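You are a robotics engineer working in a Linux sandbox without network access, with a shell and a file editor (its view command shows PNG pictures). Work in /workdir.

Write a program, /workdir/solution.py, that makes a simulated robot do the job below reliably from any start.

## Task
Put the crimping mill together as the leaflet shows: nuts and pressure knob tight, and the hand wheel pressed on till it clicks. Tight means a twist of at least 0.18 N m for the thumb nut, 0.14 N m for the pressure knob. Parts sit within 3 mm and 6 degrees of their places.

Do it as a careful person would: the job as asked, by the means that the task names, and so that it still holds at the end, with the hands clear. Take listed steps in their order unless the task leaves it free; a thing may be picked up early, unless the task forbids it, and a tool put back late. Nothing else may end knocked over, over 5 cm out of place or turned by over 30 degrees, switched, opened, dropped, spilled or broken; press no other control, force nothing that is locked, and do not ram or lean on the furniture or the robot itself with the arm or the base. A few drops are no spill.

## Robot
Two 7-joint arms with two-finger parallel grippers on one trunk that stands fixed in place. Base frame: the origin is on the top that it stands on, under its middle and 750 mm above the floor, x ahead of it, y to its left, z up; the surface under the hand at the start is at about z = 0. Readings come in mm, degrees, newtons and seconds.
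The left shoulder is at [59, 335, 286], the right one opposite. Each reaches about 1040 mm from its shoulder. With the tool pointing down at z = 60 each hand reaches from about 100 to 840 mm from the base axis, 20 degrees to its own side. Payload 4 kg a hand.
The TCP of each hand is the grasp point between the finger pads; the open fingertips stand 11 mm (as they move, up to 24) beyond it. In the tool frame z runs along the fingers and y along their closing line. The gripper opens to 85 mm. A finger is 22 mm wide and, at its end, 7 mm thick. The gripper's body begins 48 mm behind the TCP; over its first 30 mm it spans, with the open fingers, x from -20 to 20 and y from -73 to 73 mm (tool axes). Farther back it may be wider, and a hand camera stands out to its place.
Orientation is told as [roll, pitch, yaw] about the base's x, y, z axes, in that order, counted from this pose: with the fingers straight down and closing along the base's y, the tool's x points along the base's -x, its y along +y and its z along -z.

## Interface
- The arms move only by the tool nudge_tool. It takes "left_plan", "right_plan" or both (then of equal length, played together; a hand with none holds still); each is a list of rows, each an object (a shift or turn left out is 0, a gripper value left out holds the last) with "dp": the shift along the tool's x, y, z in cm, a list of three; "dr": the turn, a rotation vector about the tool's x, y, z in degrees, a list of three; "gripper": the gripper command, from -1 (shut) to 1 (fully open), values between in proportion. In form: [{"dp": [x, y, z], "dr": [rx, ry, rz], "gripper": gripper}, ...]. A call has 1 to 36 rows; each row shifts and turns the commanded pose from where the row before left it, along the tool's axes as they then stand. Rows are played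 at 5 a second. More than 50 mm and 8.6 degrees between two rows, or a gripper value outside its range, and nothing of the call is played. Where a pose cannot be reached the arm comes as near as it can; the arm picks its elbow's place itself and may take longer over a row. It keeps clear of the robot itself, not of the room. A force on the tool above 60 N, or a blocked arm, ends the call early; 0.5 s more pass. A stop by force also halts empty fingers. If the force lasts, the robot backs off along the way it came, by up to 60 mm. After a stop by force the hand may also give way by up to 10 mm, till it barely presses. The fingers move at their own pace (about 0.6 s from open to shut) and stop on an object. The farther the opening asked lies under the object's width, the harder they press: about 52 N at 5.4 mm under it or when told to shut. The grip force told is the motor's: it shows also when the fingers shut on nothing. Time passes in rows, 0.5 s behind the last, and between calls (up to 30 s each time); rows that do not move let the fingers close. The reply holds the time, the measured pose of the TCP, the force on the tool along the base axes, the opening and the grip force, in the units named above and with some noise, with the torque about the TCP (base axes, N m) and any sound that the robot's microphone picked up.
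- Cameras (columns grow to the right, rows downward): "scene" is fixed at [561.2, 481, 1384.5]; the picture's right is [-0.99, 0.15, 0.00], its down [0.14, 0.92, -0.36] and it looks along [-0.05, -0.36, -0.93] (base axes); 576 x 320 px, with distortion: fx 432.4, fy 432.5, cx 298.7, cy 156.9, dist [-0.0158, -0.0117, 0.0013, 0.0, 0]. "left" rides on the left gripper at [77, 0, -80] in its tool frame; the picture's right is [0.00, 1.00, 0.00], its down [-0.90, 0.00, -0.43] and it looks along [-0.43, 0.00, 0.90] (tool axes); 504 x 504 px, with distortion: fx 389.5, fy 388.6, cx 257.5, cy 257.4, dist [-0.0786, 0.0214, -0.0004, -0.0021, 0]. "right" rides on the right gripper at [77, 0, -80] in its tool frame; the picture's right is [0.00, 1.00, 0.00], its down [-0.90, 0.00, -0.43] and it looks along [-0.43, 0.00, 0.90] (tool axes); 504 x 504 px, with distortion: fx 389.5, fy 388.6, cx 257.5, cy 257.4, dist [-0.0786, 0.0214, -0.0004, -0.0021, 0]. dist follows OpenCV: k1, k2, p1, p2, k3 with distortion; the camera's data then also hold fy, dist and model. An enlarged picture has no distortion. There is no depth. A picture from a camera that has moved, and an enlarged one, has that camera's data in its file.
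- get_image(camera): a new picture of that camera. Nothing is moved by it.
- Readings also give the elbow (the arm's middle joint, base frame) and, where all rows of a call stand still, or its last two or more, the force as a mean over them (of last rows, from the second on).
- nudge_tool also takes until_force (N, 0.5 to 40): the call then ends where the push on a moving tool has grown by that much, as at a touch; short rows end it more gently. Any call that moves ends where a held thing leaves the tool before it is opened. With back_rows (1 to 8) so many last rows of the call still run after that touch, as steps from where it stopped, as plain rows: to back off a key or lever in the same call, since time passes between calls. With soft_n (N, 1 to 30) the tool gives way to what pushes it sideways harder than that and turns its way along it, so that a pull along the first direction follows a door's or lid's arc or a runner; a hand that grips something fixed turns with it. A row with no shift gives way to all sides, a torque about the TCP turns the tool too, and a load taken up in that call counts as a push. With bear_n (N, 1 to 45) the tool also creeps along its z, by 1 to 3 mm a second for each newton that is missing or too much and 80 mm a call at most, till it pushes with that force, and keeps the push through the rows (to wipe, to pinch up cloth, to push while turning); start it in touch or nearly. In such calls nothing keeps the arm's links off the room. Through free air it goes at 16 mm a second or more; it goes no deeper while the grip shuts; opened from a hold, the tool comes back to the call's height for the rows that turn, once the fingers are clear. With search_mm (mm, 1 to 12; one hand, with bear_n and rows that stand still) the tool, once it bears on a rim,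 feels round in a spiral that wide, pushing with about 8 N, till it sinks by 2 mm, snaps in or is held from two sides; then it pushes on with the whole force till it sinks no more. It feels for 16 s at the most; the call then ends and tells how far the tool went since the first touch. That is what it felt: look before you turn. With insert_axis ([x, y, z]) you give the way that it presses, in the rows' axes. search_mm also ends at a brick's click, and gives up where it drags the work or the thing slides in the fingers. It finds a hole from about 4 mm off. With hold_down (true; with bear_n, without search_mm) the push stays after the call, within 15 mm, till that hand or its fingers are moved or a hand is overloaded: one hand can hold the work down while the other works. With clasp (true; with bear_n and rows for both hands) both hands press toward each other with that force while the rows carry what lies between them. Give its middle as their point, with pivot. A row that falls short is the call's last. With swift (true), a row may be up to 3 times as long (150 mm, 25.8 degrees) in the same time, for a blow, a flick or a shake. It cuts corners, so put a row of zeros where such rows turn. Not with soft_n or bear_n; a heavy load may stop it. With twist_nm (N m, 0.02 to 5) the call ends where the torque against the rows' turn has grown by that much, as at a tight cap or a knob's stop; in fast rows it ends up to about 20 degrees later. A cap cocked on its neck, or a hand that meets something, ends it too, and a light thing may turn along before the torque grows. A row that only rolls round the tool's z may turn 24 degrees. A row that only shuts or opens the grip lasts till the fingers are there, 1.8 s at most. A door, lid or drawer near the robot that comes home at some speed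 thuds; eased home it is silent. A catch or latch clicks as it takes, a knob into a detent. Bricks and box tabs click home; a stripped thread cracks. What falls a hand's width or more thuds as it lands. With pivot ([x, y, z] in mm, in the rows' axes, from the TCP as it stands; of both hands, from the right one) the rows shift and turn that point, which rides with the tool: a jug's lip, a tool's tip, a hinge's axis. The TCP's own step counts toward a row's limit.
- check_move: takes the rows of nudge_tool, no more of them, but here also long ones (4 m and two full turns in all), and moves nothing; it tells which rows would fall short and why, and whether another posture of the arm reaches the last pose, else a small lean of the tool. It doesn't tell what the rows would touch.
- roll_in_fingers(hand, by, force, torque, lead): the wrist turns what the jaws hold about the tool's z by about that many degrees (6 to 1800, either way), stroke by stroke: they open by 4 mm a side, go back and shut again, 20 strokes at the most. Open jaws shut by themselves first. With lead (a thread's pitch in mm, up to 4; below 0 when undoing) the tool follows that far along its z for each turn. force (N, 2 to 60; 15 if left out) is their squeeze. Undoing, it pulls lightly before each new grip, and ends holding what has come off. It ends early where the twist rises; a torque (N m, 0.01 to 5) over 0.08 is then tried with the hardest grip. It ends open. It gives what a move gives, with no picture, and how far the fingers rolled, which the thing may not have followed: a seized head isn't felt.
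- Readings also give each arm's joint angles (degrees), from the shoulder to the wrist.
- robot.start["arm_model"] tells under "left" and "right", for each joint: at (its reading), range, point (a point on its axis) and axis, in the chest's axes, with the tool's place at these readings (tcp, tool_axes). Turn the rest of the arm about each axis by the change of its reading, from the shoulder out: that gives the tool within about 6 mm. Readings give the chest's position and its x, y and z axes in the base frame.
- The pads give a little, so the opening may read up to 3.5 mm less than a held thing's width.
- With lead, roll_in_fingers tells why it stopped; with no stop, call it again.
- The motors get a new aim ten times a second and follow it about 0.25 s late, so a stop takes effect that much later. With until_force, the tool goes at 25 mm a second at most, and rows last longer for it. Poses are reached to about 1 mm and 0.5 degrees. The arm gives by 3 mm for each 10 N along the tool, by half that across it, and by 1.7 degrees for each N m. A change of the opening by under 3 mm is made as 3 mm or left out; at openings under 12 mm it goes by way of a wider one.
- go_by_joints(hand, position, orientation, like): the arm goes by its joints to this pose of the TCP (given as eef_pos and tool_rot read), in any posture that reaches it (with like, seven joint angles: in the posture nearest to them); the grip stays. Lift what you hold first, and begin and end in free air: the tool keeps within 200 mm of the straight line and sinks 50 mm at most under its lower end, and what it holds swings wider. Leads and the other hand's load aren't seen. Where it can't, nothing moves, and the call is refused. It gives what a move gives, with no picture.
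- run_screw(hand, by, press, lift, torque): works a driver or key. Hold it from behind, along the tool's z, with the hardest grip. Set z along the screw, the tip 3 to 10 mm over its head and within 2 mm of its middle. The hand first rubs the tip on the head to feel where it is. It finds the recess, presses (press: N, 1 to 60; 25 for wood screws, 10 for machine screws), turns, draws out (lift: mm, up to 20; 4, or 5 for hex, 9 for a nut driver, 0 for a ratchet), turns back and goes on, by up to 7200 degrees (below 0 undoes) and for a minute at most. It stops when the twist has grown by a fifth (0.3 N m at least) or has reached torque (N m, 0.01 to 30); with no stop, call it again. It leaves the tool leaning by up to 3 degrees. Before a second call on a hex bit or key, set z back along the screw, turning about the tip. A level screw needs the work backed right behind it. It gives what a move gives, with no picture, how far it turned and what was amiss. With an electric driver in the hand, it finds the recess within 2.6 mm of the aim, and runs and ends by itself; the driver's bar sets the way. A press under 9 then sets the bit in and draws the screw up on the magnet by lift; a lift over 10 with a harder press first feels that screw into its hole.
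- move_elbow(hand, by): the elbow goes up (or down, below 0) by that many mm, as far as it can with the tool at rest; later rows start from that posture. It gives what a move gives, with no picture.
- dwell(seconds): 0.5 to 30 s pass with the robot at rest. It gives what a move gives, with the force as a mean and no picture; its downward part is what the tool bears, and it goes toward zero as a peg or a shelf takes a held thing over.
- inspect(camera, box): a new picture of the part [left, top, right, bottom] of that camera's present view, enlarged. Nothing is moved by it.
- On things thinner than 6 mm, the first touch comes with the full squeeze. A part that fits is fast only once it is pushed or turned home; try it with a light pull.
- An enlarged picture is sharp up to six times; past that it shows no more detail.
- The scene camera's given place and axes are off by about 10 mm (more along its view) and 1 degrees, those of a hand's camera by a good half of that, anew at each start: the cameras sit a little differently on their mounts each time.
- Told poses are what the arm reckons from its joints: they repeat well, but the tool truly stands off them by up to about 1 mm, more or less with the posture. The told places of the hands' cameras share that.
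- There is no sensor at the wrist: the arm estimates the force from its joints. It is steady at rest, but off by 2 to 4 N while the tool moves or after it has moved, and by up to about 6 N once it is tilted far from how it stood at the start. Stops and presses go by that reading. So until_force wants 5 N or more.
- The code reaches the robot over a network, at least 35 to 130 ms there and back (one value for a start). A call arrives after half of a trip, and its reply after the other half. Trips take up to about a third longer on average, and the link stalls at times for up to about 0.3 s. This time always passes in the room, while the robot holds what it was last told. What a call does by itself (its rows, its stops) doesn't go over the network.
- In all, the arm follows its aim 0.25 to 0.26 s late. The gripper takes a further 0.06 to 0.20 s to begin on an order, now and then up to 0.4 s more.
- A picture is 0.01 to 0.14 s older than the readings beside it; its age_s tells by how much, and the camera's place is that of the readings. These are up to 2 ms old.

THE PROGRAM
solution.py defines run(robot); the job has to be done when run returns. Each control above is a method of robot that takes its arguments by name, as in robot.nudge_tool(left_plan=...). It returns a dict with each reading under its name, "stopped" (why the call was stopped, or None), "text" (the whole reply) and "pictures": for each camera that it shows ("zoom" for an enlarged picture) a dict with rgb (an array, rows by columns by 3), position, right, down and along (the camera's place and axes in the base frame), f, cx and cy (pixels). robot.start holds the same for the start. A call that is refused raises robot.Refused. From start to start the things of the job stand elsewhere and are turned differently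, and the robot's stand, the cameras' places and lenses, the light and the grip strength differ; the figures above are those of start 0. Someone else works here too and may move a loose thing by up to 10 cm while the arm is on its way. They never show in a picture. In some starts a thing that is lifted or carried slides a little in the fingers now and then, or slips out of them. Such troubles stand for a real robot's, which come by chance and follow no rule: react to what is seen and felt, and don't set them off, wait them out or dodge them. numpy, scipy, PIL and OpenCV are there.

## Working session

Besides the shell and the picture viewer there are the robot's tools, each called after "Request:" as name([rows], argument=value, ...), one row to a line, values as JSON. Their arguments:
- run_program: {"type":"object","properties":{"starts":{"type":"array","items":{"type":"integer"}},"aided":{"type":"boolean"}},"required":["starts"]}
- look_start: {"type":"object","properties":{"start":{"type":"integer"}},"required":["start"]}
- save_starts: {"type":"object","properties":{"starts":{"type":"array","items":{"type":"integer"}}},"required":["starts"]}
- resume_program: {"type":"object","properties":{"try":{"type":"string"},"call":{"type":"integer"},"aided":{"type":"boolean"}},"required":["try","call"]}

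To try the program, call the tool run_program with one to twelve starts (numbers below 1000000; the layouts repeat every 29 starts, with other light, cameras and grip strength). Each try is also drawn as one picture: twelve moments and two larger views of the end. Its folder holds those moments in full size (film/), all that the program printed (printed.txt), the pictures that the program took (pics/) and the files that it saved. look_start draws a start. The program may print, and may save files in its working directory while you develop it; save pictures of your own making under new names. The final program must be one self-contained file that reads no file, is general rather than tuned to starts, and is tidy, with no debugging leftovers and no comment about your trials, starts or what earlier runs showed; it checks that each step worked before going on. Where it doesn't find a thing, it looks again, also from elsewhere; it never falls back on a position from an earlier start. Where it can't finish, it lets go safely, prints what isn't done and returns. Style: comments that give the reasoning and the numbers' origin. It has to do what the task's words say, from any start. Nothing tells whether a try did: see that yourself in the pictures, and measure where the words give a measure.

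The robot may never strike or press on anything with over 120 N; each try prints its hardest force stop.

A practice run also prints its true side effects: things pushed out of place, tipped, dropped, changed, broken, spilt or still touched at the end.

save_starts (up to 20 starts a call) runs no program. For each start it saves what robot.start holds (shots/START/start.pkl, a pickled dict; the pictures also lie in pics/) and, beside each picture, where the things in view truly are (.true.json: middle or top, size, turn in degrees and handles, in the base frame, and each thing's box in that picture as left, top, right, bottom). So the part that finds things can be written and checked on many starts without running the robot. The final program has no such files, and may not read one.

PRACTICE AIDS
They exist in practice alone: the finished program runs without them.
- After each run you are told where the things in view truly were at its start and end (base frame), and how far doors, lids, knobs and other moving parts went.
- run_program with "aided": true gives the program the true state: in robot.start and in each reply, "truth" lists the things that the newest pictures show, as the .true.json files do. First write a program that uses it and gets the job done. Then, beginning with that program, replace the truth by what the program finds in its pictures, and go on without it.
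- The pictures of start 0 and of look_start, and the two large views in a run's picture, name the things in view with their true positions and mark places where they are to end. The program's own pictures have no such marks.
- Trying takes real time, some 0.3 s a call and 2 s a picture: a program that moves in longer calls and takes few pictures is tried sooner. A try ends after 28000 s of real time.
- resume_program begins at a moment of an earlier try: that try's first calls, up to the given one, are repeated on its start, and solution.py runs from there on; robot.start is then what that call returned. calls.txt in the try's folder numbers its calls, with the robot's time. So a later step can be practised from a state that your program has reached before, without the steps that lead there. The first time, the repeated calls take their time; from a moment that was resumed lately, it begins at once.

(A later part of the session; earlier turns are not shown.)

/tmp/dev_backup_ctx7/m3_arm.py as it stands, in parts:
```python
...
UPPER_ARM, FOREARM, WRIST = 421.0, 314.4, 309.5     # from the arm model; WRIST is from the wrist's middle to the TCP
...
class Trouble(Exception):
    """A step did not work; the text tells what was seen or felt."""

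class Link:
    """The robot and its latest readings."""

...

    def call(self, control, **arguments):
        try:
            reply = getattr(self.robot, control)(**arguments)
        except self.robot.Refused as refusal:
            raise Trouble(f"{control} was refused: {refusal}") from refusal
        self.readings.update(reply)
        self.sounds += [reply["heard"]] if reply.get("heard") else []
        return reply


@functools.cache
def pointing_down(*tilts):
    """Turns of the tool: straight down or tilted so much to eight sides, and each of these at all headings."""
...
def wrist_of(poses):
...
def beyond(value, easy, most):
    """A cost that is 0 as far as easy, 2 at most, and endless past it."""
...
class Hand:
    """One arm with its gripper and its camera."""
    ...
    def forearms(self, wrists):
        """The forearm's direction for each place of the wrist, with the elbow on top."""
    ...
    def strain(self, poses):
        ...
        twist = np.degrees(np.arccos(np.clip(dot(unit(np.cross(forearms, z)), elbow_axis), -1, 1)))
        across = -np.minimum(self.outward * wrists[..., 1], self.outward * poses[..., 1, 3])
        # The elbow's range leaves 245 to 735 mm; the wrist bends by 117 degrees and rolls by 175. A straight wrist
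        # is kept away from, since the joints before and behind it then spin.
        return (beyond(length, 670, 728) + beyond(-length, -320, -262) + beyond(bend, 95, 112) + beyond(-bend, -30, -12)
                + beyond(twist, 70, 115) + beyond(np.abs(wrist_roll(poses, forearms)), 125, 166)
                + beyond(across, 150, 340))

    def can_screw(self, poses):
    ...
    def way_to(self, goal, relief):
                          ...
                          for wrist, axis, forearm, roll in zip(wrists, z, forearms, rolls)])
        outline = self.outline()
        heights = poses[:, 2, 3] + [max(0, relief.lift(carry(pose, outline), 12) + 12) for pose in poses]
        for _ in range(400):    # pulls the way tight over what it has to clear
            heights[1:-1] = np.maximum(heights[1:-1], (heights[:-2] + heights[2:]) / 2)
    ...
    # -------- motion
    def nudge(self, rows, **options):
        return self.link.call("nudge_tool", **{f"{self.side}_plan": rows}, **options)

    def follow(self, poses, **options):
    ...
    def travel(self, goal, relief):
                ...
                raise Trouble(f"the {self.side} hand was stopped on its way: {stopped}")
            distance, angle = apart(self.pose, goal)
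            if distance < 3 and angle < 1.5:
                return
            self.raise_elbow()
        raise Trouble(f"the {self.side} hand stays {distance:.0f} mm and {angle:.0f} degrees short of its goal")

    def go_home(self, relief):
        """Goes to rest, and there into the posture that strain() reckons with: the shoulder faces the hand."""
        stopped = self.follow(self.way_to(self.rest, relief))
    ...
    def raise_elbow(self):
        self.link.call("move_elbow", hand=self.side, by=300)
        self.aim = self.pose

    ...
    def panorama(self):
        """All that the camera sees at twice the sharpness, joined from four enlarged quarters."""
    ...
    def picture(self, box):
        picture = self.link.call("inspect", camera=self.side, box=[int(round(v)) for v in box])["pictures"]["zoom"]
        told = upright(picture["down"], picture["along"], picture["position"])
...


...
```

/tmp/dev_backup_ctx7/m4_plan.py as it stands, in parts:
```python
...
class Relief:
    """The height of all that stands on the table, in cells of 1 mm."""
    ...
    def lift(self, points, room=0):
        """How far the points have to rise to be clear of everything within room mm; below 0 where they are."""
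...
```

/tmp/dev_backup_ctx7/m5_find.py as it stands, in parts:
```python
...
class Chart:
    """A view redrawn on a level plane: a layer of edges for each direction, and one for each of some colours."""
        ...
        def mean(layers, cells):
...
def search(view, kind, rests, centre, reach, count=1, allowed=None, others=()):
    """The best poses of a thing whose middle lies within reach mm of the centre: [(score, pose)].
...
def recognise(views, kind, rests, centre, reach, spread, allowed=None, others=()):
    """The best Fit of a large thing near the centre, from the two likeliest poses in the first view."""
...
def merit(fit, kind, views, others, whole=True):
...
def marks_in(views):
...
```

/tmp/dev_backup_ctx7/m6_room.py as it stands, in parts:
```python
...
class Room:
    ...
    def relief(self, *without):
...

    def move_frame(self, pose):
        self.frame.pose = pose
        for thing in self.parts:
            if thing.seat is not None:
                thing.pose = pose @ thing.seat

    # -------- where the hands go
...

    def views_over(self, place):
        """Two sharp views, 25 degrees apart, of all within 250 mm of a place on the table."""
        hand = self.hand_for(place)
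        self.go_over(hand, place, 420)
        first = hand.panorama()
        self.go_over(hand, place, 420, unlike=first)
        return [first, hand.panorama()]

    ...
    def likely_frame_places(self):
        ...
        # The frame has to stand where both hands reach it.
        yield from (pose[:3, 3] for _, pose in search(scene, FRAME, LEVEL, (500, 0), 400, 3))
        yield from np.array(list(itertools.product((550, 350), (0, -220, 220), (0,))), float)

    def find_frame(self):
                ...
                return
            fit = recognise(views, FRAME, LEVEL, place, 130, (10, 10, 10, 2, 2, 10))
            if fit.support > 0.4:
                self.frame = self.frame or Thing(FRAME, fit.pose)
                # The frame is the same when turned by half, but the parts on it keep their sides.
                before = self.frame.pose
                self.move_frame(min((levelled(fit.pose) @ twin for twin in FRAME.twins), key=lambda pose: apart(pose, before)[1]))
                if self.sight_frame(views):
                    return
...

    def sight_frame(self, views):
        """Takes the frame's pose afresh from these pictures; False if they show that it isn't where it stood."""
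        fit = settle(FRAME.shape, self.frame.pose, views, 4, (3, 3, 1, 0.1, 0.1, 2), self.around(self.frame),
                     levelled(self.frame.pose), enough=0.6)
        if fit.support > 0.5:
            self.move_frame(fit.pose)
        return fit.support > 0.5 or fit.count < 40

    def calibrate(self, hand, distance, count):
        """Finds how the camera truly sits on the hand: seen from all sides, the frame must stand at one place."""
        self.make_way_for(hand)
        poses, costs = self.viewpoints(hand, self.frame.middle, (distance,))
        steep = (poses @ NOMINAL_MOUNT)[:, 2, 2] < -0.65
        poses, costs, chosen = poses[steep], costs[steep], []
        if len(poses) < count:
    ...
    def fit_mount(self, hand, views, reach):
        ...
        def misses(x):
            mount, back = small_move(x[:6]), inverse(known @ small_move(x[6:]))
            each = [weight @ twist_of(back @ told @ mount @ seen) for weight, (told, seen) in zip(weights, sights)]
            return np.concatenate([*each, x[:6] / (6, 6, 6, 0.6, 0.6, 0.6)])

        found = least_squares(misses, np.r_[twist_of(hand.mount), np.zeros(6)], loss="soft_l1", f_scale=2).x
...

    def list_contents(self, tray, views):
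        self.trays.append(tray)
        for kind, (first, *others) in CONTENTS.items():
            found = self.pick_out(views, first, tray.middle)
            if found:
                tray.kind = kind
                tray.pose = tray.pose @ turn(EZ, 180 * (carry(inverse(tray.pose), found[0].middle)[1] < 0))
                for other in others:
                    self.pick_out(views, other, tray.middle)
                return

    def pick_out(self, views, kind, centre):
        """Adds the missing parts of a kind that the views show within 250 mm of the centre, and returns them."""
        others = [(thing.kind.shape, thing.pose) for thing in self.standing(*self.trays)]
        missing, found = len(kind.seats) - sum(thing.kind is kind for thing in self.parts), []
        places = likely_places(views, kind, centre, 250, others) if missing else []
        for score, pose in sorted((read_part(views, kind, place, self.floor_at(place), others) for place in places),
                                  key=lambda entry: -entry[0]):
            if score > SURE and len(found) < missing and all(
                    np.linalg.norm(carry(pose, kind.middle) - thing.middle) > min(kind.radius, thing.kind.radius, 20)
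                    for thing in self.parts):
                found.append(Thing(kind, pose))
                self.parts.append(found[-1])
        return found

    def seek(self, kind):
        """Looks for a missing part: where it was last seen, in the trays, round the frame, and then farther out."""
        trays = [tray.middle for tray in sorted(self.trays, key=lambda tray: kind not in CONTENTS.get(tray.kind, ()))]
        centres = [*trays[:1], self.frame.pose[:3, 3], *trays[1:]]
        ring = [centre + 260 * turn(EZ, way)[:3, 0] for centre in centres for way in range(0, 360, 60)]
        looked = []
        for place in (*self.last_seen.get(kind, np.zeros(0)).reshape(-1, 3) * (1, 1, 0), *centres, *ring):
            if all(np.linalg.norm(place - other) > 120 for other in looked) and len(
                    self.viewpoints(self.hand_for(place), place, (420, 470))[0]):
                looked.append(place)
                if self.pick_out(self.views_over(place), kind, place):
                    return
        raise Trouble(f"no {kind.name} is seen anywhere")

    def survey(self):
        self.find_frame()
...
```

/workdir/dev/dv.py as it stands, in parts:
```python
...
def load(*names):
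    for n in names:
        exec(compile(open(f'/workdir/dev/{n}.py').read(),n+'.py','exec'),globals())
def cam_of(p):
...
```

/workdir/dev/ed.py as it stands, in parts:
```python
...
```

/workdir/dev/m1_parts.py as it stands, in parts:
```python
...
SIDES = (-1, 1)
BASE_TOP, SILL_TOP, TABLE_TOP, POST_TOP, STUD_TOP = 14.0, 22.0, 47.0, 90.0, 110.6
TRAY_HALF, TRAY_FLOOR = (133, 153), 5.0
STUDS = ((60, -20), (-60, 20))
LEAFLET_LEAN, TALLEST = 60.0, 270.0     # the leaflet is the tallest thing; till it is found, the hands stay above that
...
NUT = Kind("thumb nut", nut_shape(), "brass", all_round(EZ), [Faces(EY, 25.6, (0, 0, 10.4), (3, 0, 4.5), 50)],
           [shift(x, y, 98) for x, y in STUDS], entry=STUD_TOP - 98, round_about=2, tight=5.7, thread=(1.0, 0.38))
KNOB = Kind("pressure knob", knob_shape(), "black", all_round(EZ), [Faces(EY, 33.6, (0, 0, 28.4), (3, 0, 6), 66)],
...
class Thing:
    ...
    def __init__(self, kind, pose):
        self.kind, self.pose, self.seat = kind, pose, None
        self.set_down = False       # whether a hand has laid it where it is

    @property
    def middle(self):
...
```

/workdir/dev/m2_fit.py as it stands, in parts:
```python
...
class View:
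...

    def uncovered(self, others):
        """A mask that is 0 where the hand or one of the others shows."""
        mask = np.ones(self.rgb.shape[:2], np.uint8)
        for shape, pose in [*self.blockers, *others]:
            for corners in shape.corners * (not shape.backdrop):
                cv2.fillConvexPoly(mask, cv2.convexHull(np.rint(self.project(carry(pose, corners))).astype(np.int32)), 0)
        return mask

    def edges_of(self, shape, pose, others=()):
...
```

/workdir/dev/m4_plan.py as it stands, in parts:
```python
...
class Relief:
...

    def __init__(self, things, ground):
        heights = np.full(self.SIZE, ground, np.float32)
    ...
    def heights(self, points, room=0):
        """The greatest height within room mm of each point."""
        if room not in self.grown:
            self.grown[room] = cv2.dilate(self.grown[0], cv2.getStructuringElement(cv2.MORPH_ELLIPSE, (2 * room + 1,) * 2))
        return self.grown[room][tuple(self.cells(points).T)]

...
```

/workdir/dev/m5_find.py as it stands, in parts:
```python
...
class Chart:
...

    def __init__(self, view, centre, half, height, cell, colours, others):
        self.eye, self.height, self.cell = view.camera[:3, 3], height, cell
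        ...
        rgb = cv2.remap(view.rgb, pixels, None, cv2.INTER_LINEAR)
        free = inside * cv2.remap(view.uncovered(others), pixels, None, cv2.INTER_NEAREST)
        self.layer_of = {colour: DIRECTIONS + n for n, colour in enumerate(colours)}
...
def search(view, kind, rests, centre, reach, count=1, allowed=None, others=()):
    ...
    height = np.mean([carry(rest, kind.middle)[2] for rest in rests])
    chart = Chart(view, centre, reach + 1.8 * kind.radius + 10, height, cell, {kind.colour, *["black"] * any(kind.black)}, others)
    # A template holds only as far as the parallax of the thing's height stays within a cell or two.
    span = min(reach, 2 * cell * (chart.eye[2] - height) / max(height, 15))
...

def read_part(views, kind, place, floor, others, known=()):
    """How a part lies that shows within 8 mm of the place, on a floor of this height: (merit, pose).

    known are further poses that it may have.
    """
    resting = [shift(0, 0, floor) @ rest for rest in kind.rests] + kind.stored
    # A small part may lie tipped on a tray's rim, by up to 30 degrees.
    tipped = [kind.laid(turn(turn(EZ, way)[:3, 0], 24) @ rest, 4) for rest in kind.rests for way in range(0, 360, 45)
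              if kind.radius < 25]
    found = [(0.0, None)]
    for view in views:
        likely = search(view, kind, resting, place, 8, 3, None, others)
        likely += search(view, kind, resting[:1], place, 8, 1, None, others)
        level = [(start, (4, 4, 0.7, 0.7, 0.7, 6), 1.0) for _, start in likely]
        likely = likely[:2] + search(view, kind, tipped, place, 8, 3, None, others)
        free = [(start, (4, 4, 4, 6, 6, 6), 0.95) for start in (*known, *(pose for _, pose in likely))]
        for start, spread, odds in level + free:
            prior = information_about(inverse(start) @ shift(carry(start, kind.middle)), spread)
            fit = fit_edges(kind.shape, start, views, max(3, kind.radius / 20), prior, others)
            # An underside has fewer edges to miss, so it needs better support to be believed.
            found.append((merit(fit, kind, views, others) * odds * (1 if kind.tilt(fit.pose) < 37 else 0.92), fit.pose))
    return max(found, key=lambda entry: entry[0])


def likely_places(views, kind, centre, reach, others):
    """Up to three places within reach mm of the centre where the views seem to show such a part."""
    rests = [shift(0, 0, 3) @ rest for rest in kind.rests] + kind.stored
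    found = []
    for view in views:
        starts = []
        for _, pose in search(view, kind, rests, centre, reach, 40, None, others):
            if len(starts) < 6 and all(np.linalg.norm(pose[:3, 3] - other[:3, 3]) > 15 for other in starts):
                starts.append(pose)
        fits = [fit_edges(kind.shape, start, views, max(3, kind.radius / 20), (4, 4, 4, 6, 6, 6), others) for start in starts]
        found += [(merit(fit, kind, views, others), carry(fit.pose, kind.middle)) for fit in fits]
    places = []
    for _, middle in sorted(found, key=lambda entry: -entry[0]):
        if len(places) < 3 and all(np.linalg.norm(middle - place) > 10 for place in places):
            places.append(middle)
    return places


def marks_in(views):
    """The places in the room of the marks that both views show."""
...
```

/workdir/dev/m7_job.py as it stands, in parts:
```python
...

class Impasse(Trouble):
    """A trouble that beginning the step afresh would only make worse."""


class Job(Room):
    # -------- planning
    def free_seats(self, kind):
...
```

```bash
cd /workdir; ls runs/027_start3 | grep -v '^s0\|^s1\|^state' ; ls runs/027_start3/film; python3 - <<'E'
import json
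for n in range(29):
    t=json.load(open(f'shots/{n}/pics/000_scene.true.json'))
    if n==0: print(type(t), (t if isinstance(t,list) else list(t.items()))[:2])
    L=t if isinstance(t,list) else t.get('things')
    f=[x for x in L if 'frame' in x['name']]
    print(n,[{k:v for k,v in x.items() if k not in('box','name')} for x in f])
E
```

```text
calls.txt
film
film.png
log.txt
pics
printed.txt
solution.py
00_0s.png
01_58s.png
02_164s.png
03_389s.png
04_605s.png
05_1040s.png
06_1428s.png
07_1625s.png
08_1858s.png
09_2198s.png
10_2425s.png
11_2648s.png
<class 'dict'> [('time_s', 0.0), ('things', [{'name': 'mill frame', 'centre': [434.0, -98.0, 55.0], 'size': [150.0, 160.0, 110.0], 'yaw': 158.0, 'tilt': 0, 'foot_top_z': [0.0, 110.0], 'box': [283, 112, 336, 164]}, {'name': 'low bearing', 'centre': [667.0, -142.0, 11.0], 'size': [19.0, 28.0, 12.0], 'yaw': -153.0, 'tilt': 0, 'foot_top_z': [5.0, 17.0], 'box': [237, 131, 246, 141]}, {'name': 'low bearing', 'centre': [603.0, -192.0, 11.0], 'size': [19.0, 28.0, 12.0], 'yaw': 96.0, 'tilt': 0, 'foot_top_z': [5.0, 17.0], 'box': [253, 117, 263, 124]}, {'name': 'middle bearing', 'centre': [771.0, -179.0, 19.0], 'size': [19.0, 28.0, 27.0], 'yaw': -14.0, 'tilt': 0, 'foot_top_z': [5.0, 32.0], 'box': [206, 123, 215, 134]}, {'name': 'middle bearing', 'centre': [604.0, -124.0, 19.0], 'size': [19.0, 28.0, 27.0], 'yaw': -136.0, 'tilt': 27, 'foot_top_z': [0.0, 37.0], 'box': [254, 132, 266, 142]}, {'name': 'top bearing', 'centre': [687.0, -96.0, 14.0], 'size': [19.0, 28.0, 18.0], 'yaw': 91.0, 'tilt': 0, 'foot_top_z': [5.0, 23.0], 'box': [232, 144, 241, 152]}, {'name': 'top bearing', 'centre': [712.0, -240.0, 14.0], 'size': [19.0, 28.0, 18.0], 'yaw': -44.0, 'tilt': 0, 'foot_top_z': [5.0, 23.0], 'box': [221, 106, 231, 117]}, {'name': 'lower roller',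 'centre': [615.0, -276.0, 25.0], 'size': [27.0, 27.0, 175.0], 'yaw': -135.0, 'tilt': 90, 'foot_top_z': [10.0, 40.0], 'box': [231, 82, 272, 111]}, {'name': 'upper roller', 'centre': [576.0, -332.0, 25.0], 'size': [27.0, 27.0, 153.0], 'yaw': -135.0, 'tilt': 90, 'foot_top_z': [10.0, 40.0], 'box': [242, 69, 279, 95]}, {'name': 'pressure bar', 'centre': [246.0, 107.0, 18.0], 'size': [141.0, 28.0, 8.0], 'yaw': 133.0, 'tilt': 0, 'foot_top_z': [14.0, 22.0], 'box': [373, 181, 396, 202]}, {'name': 'feed table', 'centre': [304.0, 154.0, 25.0], 'size': [96.0, 50.0, 41.0], 'yaw': 133.0, 'tilt': 0, 'foot_top_z': [5.0, 46.0], 'box': [346, 185, 380, 215]}, {'name': 'delivery table', 'centre': [354.0, 200.0, 25.0], 'size': [96.0, 50.0, 41.0], 'yaw': 133.0, 'tilt': 0, 'foot_top_z': [5.0, 46.0], 'box': [333, 202, 367, 232]}, {'name': 'paper guide', 'centre': [880.0, -252.0, 10.0], 'size': [8.0, 38.0, 20.0], 'yaw': -32.0, 'tilt': 0, 'foot_top_z': [0.0, 20.0], 'box': [174, 110, 182, 121]}, {'name': 'paper guide', 'centre': [763.0, -261.0, 15.0], 'size': [8.0, 38.0, 20.0], 'yaw': -57.0, 'tilt': 0, 'foot_top_z': [5.0, 25.0], 'box': [205, 104, 215, 113]}, {'name': 'thumb nut', 'centre': [307.0, 266.0, 13.0], 'size': [26.0, 26.0, 15.0], 'yaw': 157.0, 'tilt': 0, 'foot_top_z': [5.0, 20.0], 'box': [364, 232, 372, 240]}, {'name': 'thumb nut', 'centre': [179.0, 329.0, 8.0], 'size': [26.0, 26.0, 15.0], 'yaw': -48.0, 'tilt': 0, 'foot_top_z': [0.0, 15.0], 'box': [407, 245, 416, 255]}])]
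0 [{'centre': [434.0, -98.0, 55.0], 'size': [150.0, 160.0, 110.0], 'yaw': 158.0, 'tilt': 0, 'foot_top_z': [0.0, 110.0]}]
1 [{'centre': [445.0, -24.0, 55.0], 'size': [150.0, 160.0, 110.0], 'yaw': 99.0, 'tilt': 0, 'foot_top_z': [0.0, 110.0]}]
2 [{'centre': [477.0, -14.0, 55.0], 'size': [150.0, 160.0, 110.0], 'yaw': 20.0, 'tilt': 0, 'foot_top_z': [0.0, 110.0]}]
3 [{'centre': [544.0, -120.0, 55.0], 'size': [150.0, 160.0, 110.0], 'yaw': -112.0, 'tilt': 0, 'foot_top_z': [0.0, 110.0]}]
4 [{'centre': [434.0, -94.0, 55.0], 'size': [150.0, 160.0, 110.0], 'yaw': 136.0, 'tilt': 0, 'foot_top_z': [0.0, 110.0]}]
5 [{'centre': [556.0, 2.0, 55.0], 'size': [150.0, 160.0, 110.0], 'yaw': 40.0, 'tilt': 0, 'foot_top_z': [0.0, 110.0]}]
6 [{'centre': [582.0, -204.0, 55.0], 'size': [150.0, 160.0, 110.0], 'yaw': -128.0, 'tilt': 0, 'foot_top_z': [0.0, 110.0]}]
7 [{'centre': [432.0, 0.0, 55.0], 'size': [150.0, 160.0, 110.0], 'yaw': 58.0, 'tilt': 0, 'foot_top_z': [0.0, 110.0]}]
8 [{'centre': [512.0, 21.0, 55.0], 'size': [150.0, 160.0, 110.0], 'yaw': 34.0, 'tilt': 0, 'foot_top_z': [0.0, 110.0]}]
9 [{'centre': [487.0, -171.0, 55.0], 'size': [150.0, 160.0, 110.0], 'yaw': -74.0, 'tilt': 0, 'foot_top_z': [0.0, 110.0]}]
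10 [{'centre': [499.0, 21.0, 55.0], 'size': [150.0, 160.0, 110.0], 'yaw': -138.0, 'tilt': 0, 'foot_top_z': [0.0, 110.0]}]
11 [{'centre': [465.0, -53.0, 55.0], 'size': [150.0, 160.0, 110.0], 'yaw': -168.0, 'tilt': 0, 'foot_top_z': [0.0, 110.0]}]
12 [{'centre': [478.0, -23.0, 55.0], 'size': [150.0, 160.0, 110.0], 'yaw': -42.0, 'tilt': 0, 'foot_top_z': [0.0, 110.0]}]
13 [{'centre': [530.0, -2.0, 55.0], 'size': [150.0, 160.0, 110.0], 'yaw': 5.0, 'tilt': 0, 'foot_top_z': [0.0, 110.0]}]
14 [{'centre': [515.0, -215.0, 55.0], 'size': [150.0, 160.0, 110.0], 'yaw': -38.0, 'tilt': 0, 'foot_top_z': [0.0, 110.0]}]
15 [{'centre': [494.0, 24.0, 55.0], 'size': [150.0, 160.0, 110.0], 'yaw': -146.0, 'tilt': 0, 'foot_top_z': [0.0, 110.0]}]
16 [{'centre': [468.0, -10.0, 55.0], 'size': [150.0, 160.0, 110.0], 'yaw': -5.0, 'tilt': 0, 'foot_top_z': [0.0, 110.0]}]
17 [{'centre': [382.0, -23.0, 55.0], 'size': [150.0, 160.0, 110.0], 'yaw': 131.0, 'tilt': 0, 'foot_top_z': [0.0, 110.0]}]
18 [{'centre': [526.0, -159.0, 55.0], 'size': [150.0, 160.0, 110.0], 'yaw': 139.0, 'tilt': 0, 'foot_top_z': [0.0, 110.0]}]
19 [{'centre': [462.0, -63.0, 55.0], 'size': [150.0, 160.0, 110.0], 'yaw': -87.0, 'tilt': 0, 'foot_top_z': [0.0, 110.0]}]
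20 [{'centre': [533.0, -31.0, 55.0], 'size': [150.0, 160.0, 110.0], 'yaw': 148.0, 'tilt': 0, 'foot_top_z': [0.0, 110.0]}]
21 [{'centre': [460.0, -86.0, 55.0], 'size': [150.0, 160.0, 110.0], 'yaw': -18.0, 'tilt': 0, 'foot_top_z': [0.0, 110.0]}]
22 [{'centre': [502.0, -85.0, 55.0], 'size': [150.0, 160.0, 110.0], 'yaw': -132.0, 'tilt': 0, 'foot_top_z': [0.0, 110.0]}]
23 [{'centre': [582.0, -20.0, 55.0], 'size': [150.0, 160.0, 110.0], 'yaw': 129.0, 'tilt': 0, 'foot_top_z': [0.0, 110.0]}]
24 [{'centre': [436.0, 57.0, 55.0], 'size': [150.0, 160.0, 110.0], 'yaw': -175.0, 'tilt': 0, 'foot_top_z': [0.0, 110.0]}]
25 [{'centre': [493.0, -50.0, 55.0], 'size': [150.0, 160.0, 110.0], 'yaw': -39.0, 'tilt': 0, 'foot_top_z': [0.0, 110.0]}]
26 [{'centre': [437.0, -33.0, 55.0], 'size': [150.0, 160.0, 110.0], 'yaw': 46.0, 'tilt': 0, 'foot_top_z': [0.0, 110.0]}]
27 [{'centre': [409.0, -66.0, 55.0], 'size': [150.0, 160.0, 110.0], 'yaw': -146.0, 'tilt': 0, 'foot_top_z': [0.0, 110.0]}]
28 [{'centre': [490.0, -129.0, 55.0], 'size': [150.0, 160.0, 110.0], 'yaw': 176.0, 'tilt': 0, 'foot_top_z': [0.0, 110.0]}]
```

View /workdir/runs/027_start3/film.png

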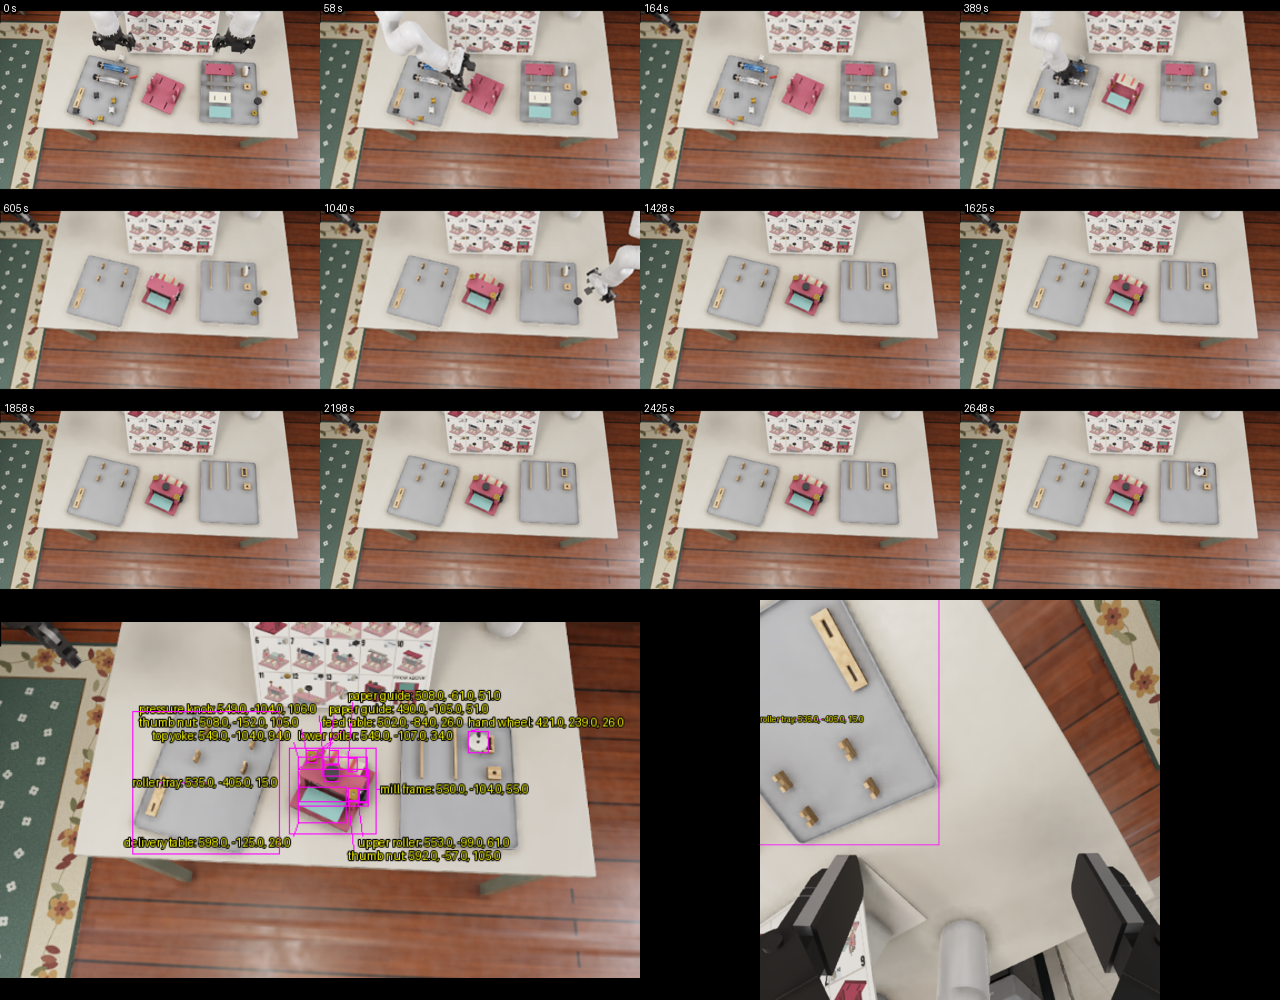

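```bash
cd /workdir/dev; cp -r /workdir/dev /tmp/dev_backup_ctx8; cat > /tmp/e1.py <<'E'
import sys; sys.path.insert(0,'/workdir/dev')
from ed import *
p='m3_arm.py'
sub(p,'''class Link:
''','''class Impasse(Trouble):
    """A trouble that beginning the step afresh would not mend."""


class Link:
''')
sub(p,'''        across = -np.minimum(self.outward * wrists[..., 1], self.outward * poses[..., 1, 3])
''','''        across = -np.minimum(self.outward * wrists[..., 1], self.outward * poses[..., 1, 3])
        from_other_arm = np.min([np.linalg.norm((wrists + ahead * z - self.shoulder * (1, -1, 1))[..., :2], axis=-1)
                                 for ahead in (0, 210)], axis=0)
''')
sub(p,'''                + beyond(across, 150, 340))
''','''                + beyond(across, 150, 340) + beyond(-from_other_arm, -240, -150))
''')
sub(p,'''        outline = self.outline()
        heights = poses[:, 2, 3] + [max(0, relief.lift(carry(pose, outline), 12) + 12) for pose in poses]
''','''        # Near its ends the way keeps 12 mm off everything, and between them, where the arm cuts corners, 30 mm.
        outline, tcps = self.outline(), poses[:, :3, 3]
        tight, wide = (np.array([relief.lift(carry(pose, outline), room) + room for pose in poses]) for room in (12, 30))
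        from_ends = np.min([np.linalg.norm((tcps - tcps[end])[:, :2], axis=1) for end in (0, -1)], axis=0)
        heights = tcps[:, 2] + np.maximum(tight + (wide - tight) * np.clip(from_ends / 50 - 0.4, 0, 1), 0)
''')
sub(p,'''    def nudge(self, rows, **options):
        return self.link.call("nudge_tool", **{f"{self.side}_plan": rows}, **options)
''','''    def call(self, control, **arguments):
        """Works a control, and notices at once when the fingers have shut on nothing where the load was."""
        reply = self.link.call(control, **arguments)
        if self.load and self.opening < self.faces.width / 2 - 1:
            thing, self.load, self.aim = self.load, None, self.pose
            thing.pose, thing.lost = self.pose @ self.load_pose, True
            raise Trouble(f"the {thing.kind.name} has left the fingers")
        return reply

    def nudge(self, rows, **options):
        return self.call("nudge_tool", **{f"{self.side}_plan": rows}, **options)
''')
sub(p,'''            distance, angle = apart(self.pose, goal)
            if distance < 3 and angle < 1.5:
                return
            self.raise_elbow()
''','''            distance, angle = apart(self.pose, goal)
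            arrived, wrist = distance < 3 and angle < 1.5, wrist_of(goal)
            # An elbow that has sunk to the side could touch what the way was planned over.
            if not arrived or np.linalg.norm(wrist - FOREARM * self.forearms(wrist) - self.reading("elbow")) > 120:
                self.raise_elbow()
            if arrived:
                return
''')
sub(p,'''        self.link.call("move_elbow", hand=self.side, by=300)
''','''        self.call("move_elbow", hand=self.side, by=300)
''')
sub(p,'''picture = self.link.call("inspect",''','''picture = self.call("inspect",''')
p='m1_parts.py'
sub(p,'''        self.set_down = False       # whether a hand has laid it where it is
''','''        self.set_down = False       # whether a hand has laid it where it is
        self.lost = False           # whether it has gone missing; pose is then where it was last
''')
p='m4_plan.py'
sub(p,'''            self.grown[room] = cv2.dilate(self.grown[0], cv2.getStructuringElement(cv2.MORPH_ELLIPSE, (2 * room + 1,) * 2))
''','''            # Crosses and squares in turn grow it by an octagon, which is near enough to a circle and much quicker.
            crossed = cv2.dilate(self.grown[0], cv2.getStructuringElement(cv2.MORPH_CROSS, (3, 3)), iterations=room // 2)
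            self.grown[room] = cv2.dilate(crossed, np.ones((room + 1, room + 1)))
''')
sub(p,'''"""The greatest height within room mm of each point."""''','''"""The greatest height within room mm (an even number) of each point."""''')
sub(p,'''    def __init__(self, things, ground):''','''    def __init__(self, things, ground=0.0):''')
p='m2_fit.py'
sub(p,'''    def uncovered(self, others):
        """A mask that is 0 where the hand or one of the others shows."""
        mask = np.ones(self.rgb.shape[:2], np.uint8)
        for shape, pose in [*self.blockers, *others]:
            for corners in shape.corners * (not shape.backdrop):
                cv2.fillConvexPoly(mask, cv2.convexHull(np.rint(self.project(carry(pose, corners))).astype(np.int32)), 0)
        return mask
''','''    def uncovered(self, others, floor):
        """A mask that is 0 where the hand shows, or what of the others rises above the floor."""
        mask = np.ones(self.rgb.shape[:2], np.uint8)
        for shape, pose in [*self.blockers, *others]:
            for corners in shape.corners * (not shape.backdrop):
                corners = carry(pose, corners)
                if corners[:, 2].max() > floor + 2:
                    cv2.fillConvexPoly(mask, cv2.convexHull(np.rint(self.project(corners)).astype(np.int32)), 0)
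        return mask
''')
p='m5_find.py'
sub(p,'''    def __init__(self, view, centre, half, height, cell, colours, others):''','''    def __init__(self, view, centre, half, height, cell, colours, uncovered):''')
sub(p,'''cv2.remap(view.uncovered(others), pixels''','''cv2.remap(uncovered, pixels''')
sub(p,'''    chart = Chart(view, centre, reach + 1.8 * kind.radius + 10, height, cell, {kind.colour, *["black"] * any(kind.black)}, others)
''','''    uncovered = view.uncovered(others, min(carry(rest, kind.shape.skin)[:, 2].min() for rest in rests))
    colours = {kind.colour, *["black"] * any(kind.black)}
    chart = Chart(view, centre, reach + 1.8 * kind.radius + 10, height, cell, colours, uncovered)
''')
block(p,'def read_part(','def marks_in(','''def read_part(views, kind, place, floor, others, known=()):
    """How a part lies that shows within 8 mm of the place, on a floor of this height: (merit, pose).

    known are further poses that it may have.
    """
    resting = [shift(0, 0, floor) @ rest for rest in kind.rests] + kind.stored
    # A small part may lie tipped on a tray's rim, by up to 30 degrees.
    tipped = [kind.laid(turn(turn(EZ, way)[:3, 0], 24) @ rest, max(floor, 4)) for rest in kind.rests
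              for way in range(0, 360, 45) if kind.radius < 25]
    starts = []
    for view in views:
        likely = search(view, kind, resting, place, 8, 3, None, others)
        likely += search(view, kind, resting[:1], place, 8, 1, None, others)
        starts += [(start, (4, 4, 0.7, 0.7, 0.7, 6), 1.0) for _, start in likely]
        likely = likely[:2] + search(view, kind, tipped, place, 8, 3, None, others)
        starts += [(start, (4, 4, 4, 6, 6, 6), 0.95) for _, start in likely]
    starts += [(start, (4, 4, 4, 6, 6, 6), 0.95) for start in known]

    def reading(start, spread, odds, matcher=fit_edges):
        prior = information_about(inverse(start) @ shift(carry(start, kind.middle)), spread)
        fit = matcher(kind.shape, start, views, max(3, kind.radius / 20), prior, others)
        # An underside has fewer edges to miss, so it needs better support to be believed.
        return merit(fit, kind, views, others) * odds * (1 if kind.tilt(fit.pose) < 37 else 0.92), fit.pose

    if not starts:
        return 0.0, None
    best = max(starts, key=lambda entry: reading(*entry)[0])
    return max(reading(*best), reading(*best, settle), key=lambda entry: entry[0])


def likely_places(views, kind, rests, centre, reach, others):
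    """Up to three places within reach mm of the centre where the views seem to show such a part."""
    found = []
    for view in views:
        starts = []
        for _, pose in search(view, kind, rests, centre, reach, 40, None, others):
            if len(starts) < 6 and all(np.linalg.norm(pose[:3, 3] - other[:3, 3]) > 15 for other in starts):
                starts.append(pose)
        fits = [fit_edges(kind.shape, start, views, max(3, kind.radius / 20), (4, 4, 4, 6, 6, 6), others) for start in starts]
        found += [(merit(fit, kind, views, others), carry(fit.pose, kind.middle)) for fit in fits]
    places = []
    for _, middle in sorted(found, key=lambda entry: -entry[0]):
        if len(places) < 3 and all(np.linalg.norm(middle - place) > 10 for place in places):
            places.append(middle)
    return places


''')
E
python3 /tmp/e1.py; cat t2.py t3.py
```

```text
from dv import *
ORDER=[(DELIVERY,YOKE,FEED,BAR,WHEEL,KNOB,NUT),(UPPER,LOWER,GUIDE,LOW,TOP,MIDDLE)]
for n in map(int,sys.argv[1:]):
    S=pickle.load(open(f'../runs/026_start{n}/survey.pkl','rb')); out=[]; t0=time.time()
    for t in (0,1):
        if (n,t) in ((10,0),(15,0)): continue
        V=[sv(S,f'tray{t}{a}') for a in 'ab']; others=[(FRAME.shape,S['frame']),(STAND.shape,np.eye(4))]; T=S[f'T{t}']
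        if n not in (1,10,13,19): others.append((LEAFLET.shape,S['leaflet']))
        for k in ORDER[t]:
            fl=lambda p: 5.0*(np.abs(carry(inverse(T),p)[:2])<(133,153)).all()
            R=sorted([read_part(V,k,p,fl(p),others) for p in likely_places(V,k,T[:3,3],250,others)],key=lambda e:-e[0])
            R=[r for r in R if r[1] is not None]; kept=[]
            for m,P in R:
                if all(np.linalg.norm(carry(P,k.middle)-carry(Q,k.middle))>k.radius for _,Q in kept): kept.append((m,P))
            for i,(m,P) in enumerate(kept):
                out.append((t,k.name,i>=len(k.seats),P,m))
                if i<len(k.seats): others.append((k.shape,P))
    pickle.dump(out,open(f'/tmp/det{n}.pkl','wb')); print(n,'%.0fs'%(time.time()-t0),flush=True)
# offline: plan the whole job on the detections
from dv import *
import pickle
K={k.name:k for k in PARTS}
class R: pass
def make(n):
    S=pickle.load(open(f'../runs/026_start{n}/survey.pkl','rb')); r=R(); r.start=pickle.load(open(f'../shots/{n}/start.pkl','rb'))
    job=Job(r); job.frame=Thing(FRAME,S['frame'])
    det=pickle.load(open(f'/tmp/det{n}.pkl','rb'))
    job.parts=[Thing(K[name],P) for t,name,extra,P,m in det if not extra and m>0.57]
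    for t,kind in ((0,YOKE_TRAY),(1,ROLLER_TRAY)):
        T=levelled(S[f'T{t}']); f=[p for p in job.parts if p.kind is CONTENTS[kind][0]]
        if f:
            T=T@turn(EZ,180*(carry(inverse(T),f[0].middle)[1]<0)); job.trays.append(Thing(kind,T))
            pass
    back=unit(np.cross(S['T1'][:3,3]-S['T0'][:3,3],EZ)); back*=-np.sign(back@S['frame'][:3,3])
    job.leaflet=Thing(LEAFLET,levelled(S['leaflet']) if n not in (1,10,13,19) else upright(back,EZ,S['frame'][:3,3]+230*back))
    return job
def place(h,P):
    h.link.readings[f'{h.side}_eef_pos']=P[:3,3]; h.link.readings[f'{h.side}_tool_rot']=Rotation.from_matrix((P@inverse(FINGERS_DOWN))[:3,:3]).as_euler('xyz',degrees=True)
if __name__=='__main__':
  for n in map(int,sys.argv[1:]):
    print('== layout',n); job=make(n); t0=time.time()
    for h in job.hands: place(h,h.rest)
    if job.loose(WHEEL): job.choose_front()
    print('   frame',job.frame.pose[:2,3],'heading %.0f'%heading(job.frame.pose[:3,0]),[round(job.holding_pose(h,job.frame.pose)[0],1) for h in job.hands],'%.0fs'%(time.time()-t0))
    line=[]
    for k in PARTS:
        for seat in k.seats:
            for step in range(4):
                L=job.loose(k)
                if not L:
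                    t=Thing(k,None); t.seat=job.free_seats(k)[0]; job.parts.append(t); job.move_frame(job.frame.pose); line.append(k.name[:5]+' ?'); break
                t,p=min(((t,job.plan(t)) for t in L),key=lambda e:e[1].cost if e[1] else 99)
                if not p:
                    line.append(f'{k.name[:5]} NONE tilt {k.tilt(t.pose):.0f} at {t.middle.round()}'); t.seat=job.free_seats(k)[0]; job.move_frame(job.frame.pose); break
                line.append(f"{k.name[:5]}{'' if p.seat is not None else ' PARK'} {p.hand.side[0]}{p.cost:.1f}"+(f"[{k.tilt(t.pose):.0f}: {tilt_of(t.pose@p.grip):.0f}>{tilt_of(p.target@p.grip):.0f} h{p.faces.hold(p.grip):.1f}]" if p.cost>3 else ''))
                place(p.hand,shift(0,0,40)@p.target@p.grip); place(job.other(p.hand),job.other(p.hand).rest)
                if p.seat is None: t.pose=p.target; t.set_down=True
                else: t.seat=p.seat; job.move_frame(job.frame.pose); break
    print('  ','; '.join(line),'%.0fs'%(time.time()-t0),flush=True)
```

```bash
cd /workdir/dev; cat > /tmp/e2.py <<'E'
import sys; sys.path.insert(0,'/workdir/dev')
from ed import *
p='m6_room.py'
block(p,'SURE = ','    def move_frame(','''SURE = 0.57     # the merit from which a part counts as seen; what merely looks like one stays below that
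LEVEL = [np.eye(4)]
# What lies in and round each tray. The first two lie on the fixtures in the tray's +y half.
CONTENTS = {ROLLER_TRAY: (UPPER, LOWER, GUIDE, LOW, TOP, MIDDLE), YOKE_TRAY: (YOKE, BAR, DELIVERY, FEED, WHEEL, KNOB, NUT)}
MILL_FLOORS = (BASE_TOP, TABLE_TOP, YOKE_TOP)       # the level faces of the mill, on which a part could come to lie


class Room:
    """The two hands and all that they have seen."""

    def __init__(self, robot):
        self.link = Link(robot)
        self.hands = [Hand(self.link, side) for side in ("left", "right")]
        self.stand, self.frame, self.leaflet = Thing(STAND, np.eye(4)), None, None
        self.trays, self.parts = [], []

    def standing(self, *without):
        """All things whose place is known and that no hand holds, but for these."""
        held = [hand.load for hand in self.hands]
        return [thing for thing in (self.stand, self.frame, self.leaflet, *self.trays, *self.parts)
                if thing and not thing.lost and thing not in held and thing not in without]

    def fitted(self):
        return [thing for thing in self.parts if thing.seat is not None]

    def loose(self, kind):
        return [thing for thing in self.parts if thing.kind is kind and thing.seat is None and not thing.lost]

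    def lost(self, kind):
        return [thing for thing in self.parts if thing.kind is kind and thing.lost]

    def missing(self, kind):
        return len(kind.seats) - sum(thing.kind is kind and not thing.lost for thing in self.parts)

    def relief(self, *without):
        return Relief(self.standing(*without), 0.0 if self.leaflet else TALLEST)

    def around(self, thing, pose=None, without=()):
        """The shapes and poses of what stands near enough to hide some of a thing."""
        middle = carry(thing.pose if pose is None else pose, thing.kind.middle)
        near = [(other.kind.shape, other.pose) for other in self.standing(thing, *without)
                if np.linalg.norm(other.middle - middle) < other.kind.radius + thing.kind.radius + 30]
        return near + [(hand.load.kind.shape, hand.pose @ hand.load_pose) for hand in self.hands
                       if hand.load and hand.load is not thing]

    def floor_at(self, point):
        """The height of the level face under a point."""
        if (np.abs(carry(inverse(self.frame.pose), point)[:2]) < BASE_HALF).all():
            return max((floor for floor in MILL_FLOORS if floor < point[2]), default=BASE_TOP)
        return TRAY_FLOOR * any((np.abs(carry(inverse(tray.pose), point)[:2]) < TRAY_HALF).all() for tray in self.trays)

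    def grounded(self, kind, pose):
        """The pose with the part right on the floor, if it is within 3 mm of that: heights are what is seen least well."""
        points = carry(pose, kind.shape.skin)
        feet = points[points[:, 2] < points[:, 2].min() + 0.5]
        gap = feet[:, 2].min() - self.floor_at(feet.mean(0) + 3 * EZ)
        return shift(0, 0, -gap * (abs(gap) < 3)) @ pose

    def mill(self):
        """The frame with all that has been fitted to it, as one kind of thing."""
        if not self.fitted():
            return FRAME
        shape = Shape(rough=0.4)
        shape.include(FRAME.shape, np.eye(4))
        for thing in self.fitted():
            shape.include(thing.kind.shape, thing.seat)
        shape.skin = FRAME.shape.skin       # so that the frame's colour is expected on the frame alone
        return Kind("mill", shape, FRAME.colour, HALF_TURN[:1])

''')
sub(p,'''        for thing in self.parts:
            if thing.seat is not None:
                thing.pose = pose @ thing.seat
''','''        for thing in self.fitted():
            thing.pose = pose @ thing.seat
''')
sub(p,'search(scene, FRAME, LEVEL,','search(scene, self.mill(), LEVEL,')
sub(p,'''            fit = recognise(views, FRAME, LEVEL, place, 130,''','''            fit = recognise(views, self.mill(), LEVEL, place, 130,''')
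sub(p,'''                self.move_frame(min((levelled(fit.pose) @ twin for twin in FRAME.twins), key=lambda pose: apart(pose, before)[1]))
''','''                either = [levelled(fit.pose) @ twin for twin in FRAME.twins]
                self.move_frame(min(either, key=lambda pose: apart(pose, before)[1]))
''')
block(p,'    def sight_frame(','    def calibrate(','''    def sight_frame(self, views):
        """Takes the frame's pose afresh from these pictures; False if they show that it isn't where it stood."""
        def match(shape, others):
            return settle(shape, self.frame.pose, views, 4, (3, 3, 1, 0.1, 0.1, 2), others, levelled(self.frame.pose), 0.6)

        fit = match(FRAME.shape, self.around(self.frame))
        # The parts have play on the frame, so they are matched along with it only where too little of it shows.
        if self.fitted() and (fit.count < 100 or fit.support <= 0.5):
            fit = match(self.mill().shape, self.around(self.frame, without=self.fitted()))
        if fit.support > 0.5:
            self.move_frame(fit.pose)
        return fit.support > 0.5 or fit.count < 40

''')
sub(p,'''            mount, back = small_move(x[:6]), inverse(known @ small_move(x[6:]))
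            each = [weight @ twist_of(back @ told @ mount @ seen) for weight, (told, seen) in zip(weights, sights)]
            return np.concatenate([*each, x[:6] / (6, 6, 6, 0.6, 0.6, 0.6)])
''','''            mount, frame = small_move(x[:6]), known @ small_move(x[6:])
            each = [weight @ twist_of(inverse(frame) @ told @ mount @ seen) for weight, (told, seen) in zip(weights, sights)]
            # The frame stands level on the table; without that, its height would pass for the camera's.
            return np.concatenate([*each, x[:6] / (6, 6, 6, 0.6, 0.6, 0.6), frame[2, [0, 1, 3]] / (0.001, 0.001, 0.3)])
''')
sub(p,'''            if fit.support > 0.4:
                views = self.views_over(fit.pose[:3, 3])
                fit = recognise(views, BARE_TRAY, LEVEL, fit.pose[:3, 3], 40, spread)
''','''            if fit.support > 0.4:
                views = self.views_over(fit.pose[:3, 3])
                fit = max(recognise(views, BARE_TRAY, LEVEL, fit.pose[:3, 3], 40, spread),
                          settle(BARE_TRAY.shape, fit.pose, views, 10, spread), key=lambda fit: fit.support)
''')
sub(p,'''    def views_over(self, place):
        """Two sharp views, 25 degrees apart, of all within 250 mm of a place on the table."""
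        hand = self.hand_for(place)
        self.go_over(hand, place, 420)
        first = hand.panorama()
        self.go_over(hand, place, 420, unlike=first)
''','''    def views_over(self, place, distance=420):
        """Two sharp views of a place on the table, 25 degrees apart. From 420 mm they show all within 250 mm of it."""
        hand = self.hand_for(place)
        self.go_over(hand, place, distance)
        first = hand.panorama()
        self.go_over(hand, place, distance, unlike=first)
''')
block(p,'    def list_contents(','    def survey(','''    def list_contents(self, tray, views):
        """Tells by what lies on its fixtures which tray this is and how it is turned, and lists its parts."""
        self.trays.append(tray)
        expected = PARTS
        for rank, (kind, contents) in itertools.product((0, 1), CONTENTS.items()):
            found = kind not in [other.kind for other in self.trays] and self.pick_out(views, contents[rank], tray.middle)
            if found:
                tray.kind, expected = kind, contents
                tray.pose = tray.pose @ turn(EZ, 180 * (carry(inverse(tray.pose), found[0].middle)[1] < 0))
                break
        for kind in expected:
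            self.pick_out(views, kind, tray.middle)

    def pick_out(self, views, kind, centre):
        """Adds the missing parts of a kind that the views show within 250 mm of the centre, and returns them."""
        if not self.missing(kind):
            return []
        others = [(thing.kind.shape, thing.pose) for thing in self.standing(*self.trays)]
        places = likely_places(views, kind, [shift(0, 0, 3) @ rest for rest in kind.rests] + kind.stored, centre, 250, others)
        if np.linalg.norm((centre - self.frame.middle)[:2]) < 150:
            for floor in MILL_FLOORS:
                rests = [shift(0, 0, floor) @ rest for rest in kind.rests]
                places += likely_places(views, kind, rests, self.frame.middle, 90, others)[:2]
        readings, found = [], []
        for place in places:
            score, pose = read_part(views, kind, place, self.floor_at(place), others)
            # Each time that a closer look has shown nothing at a place, it takes more to believe in a part there.
            readings.append((score - 0.05 * sum(np.linalg.norm(place - thing.middle) < 10 for thing in self.lost(kind)), pose))
        for score, pose in sorted(readings, key=lambda entry: -entry[0]):
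            if score > SURE and self.missing(kind) and all(
                    np.linalg.norm(carry(pose, kind.middle) - thing.middle) > min(kind.radius, thing.kind.radius, 20)
                    for thing in self.parts if not thing.lost):
                found.append(Thing(kind, pose))
                self.parts.append(found[-1])
        return found

    def seek(self, kind):
        """Looks for missing parts of a kind: where one was last, in the trays, on the mill, and then farther out."""
        trays = [tray.middle for tray in sorted(self.trays, key=lambda tray: kind not in CONTENTS.get(tray.kind, ()))]
        centres = [*(thing.middle * (1, 1, 0) for thing in self.lost(kind)[-1:]), *trays[:1], self.frame.pose[:3, 3], *trays[1:]]
        for distance in (420, 300):
            ring = [centre + 0.6 * distance * turn(EZ, way)[:3, 0] for centre in centres for way in range(0, 360, 60)]
            looked = []
            for place in (*centres, *ring):
                if all(np.linalg.norm(place - other) > 0.3 * distance for other in looked) and len(
                        self.viewpoints(self.hand_for(place), place, (distance, distance + 50))[0]):
                    looked.append(place)
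                    views = self.views_over(place, distance)
                    for sought in (kind, *(other for other in PARTS if other is not kind)):
                        self.pick_out(views, sought, place)
                    if not self.missing(kind):
                        return
        raise Impasse(f"a {kind.name} isn't seen anywhere")

''')
p='m1_parts.py'
sub(p,'''BASE_TOP, SILL_TOP, TABLE_TOP, POST_TOP, STUD_TOP = 14.0, 22.0, 47.0, 90.0, 110.6
TRAY_HALF, TRAY_FLOOR = (133, 153), 5.0
''','''BASE_TOP, SILL_TOP, TABLE_TOP, POST_TOP, YOKE_TOP, STUD_TOP = 14.0, 22.0, 47.0, 90.0, 98.0, 110.6
BASE_HALF, TRAY_HALF, TRAY_FLOOR = (75, 80), (133, 153), 5.0
''')
sub(p,'''[shift(x, y, 98) for x, y in STUDS], entry=STUD_TOP - 98, round_about=2''','''[shift(x, y, YOKE_TOP) for x, y in STUDS], entry=STUD_TOP - YOKE_TOP, round_about=2''')
E
python3 /tmp/e2.py; echo ok
```

```text
ok
```

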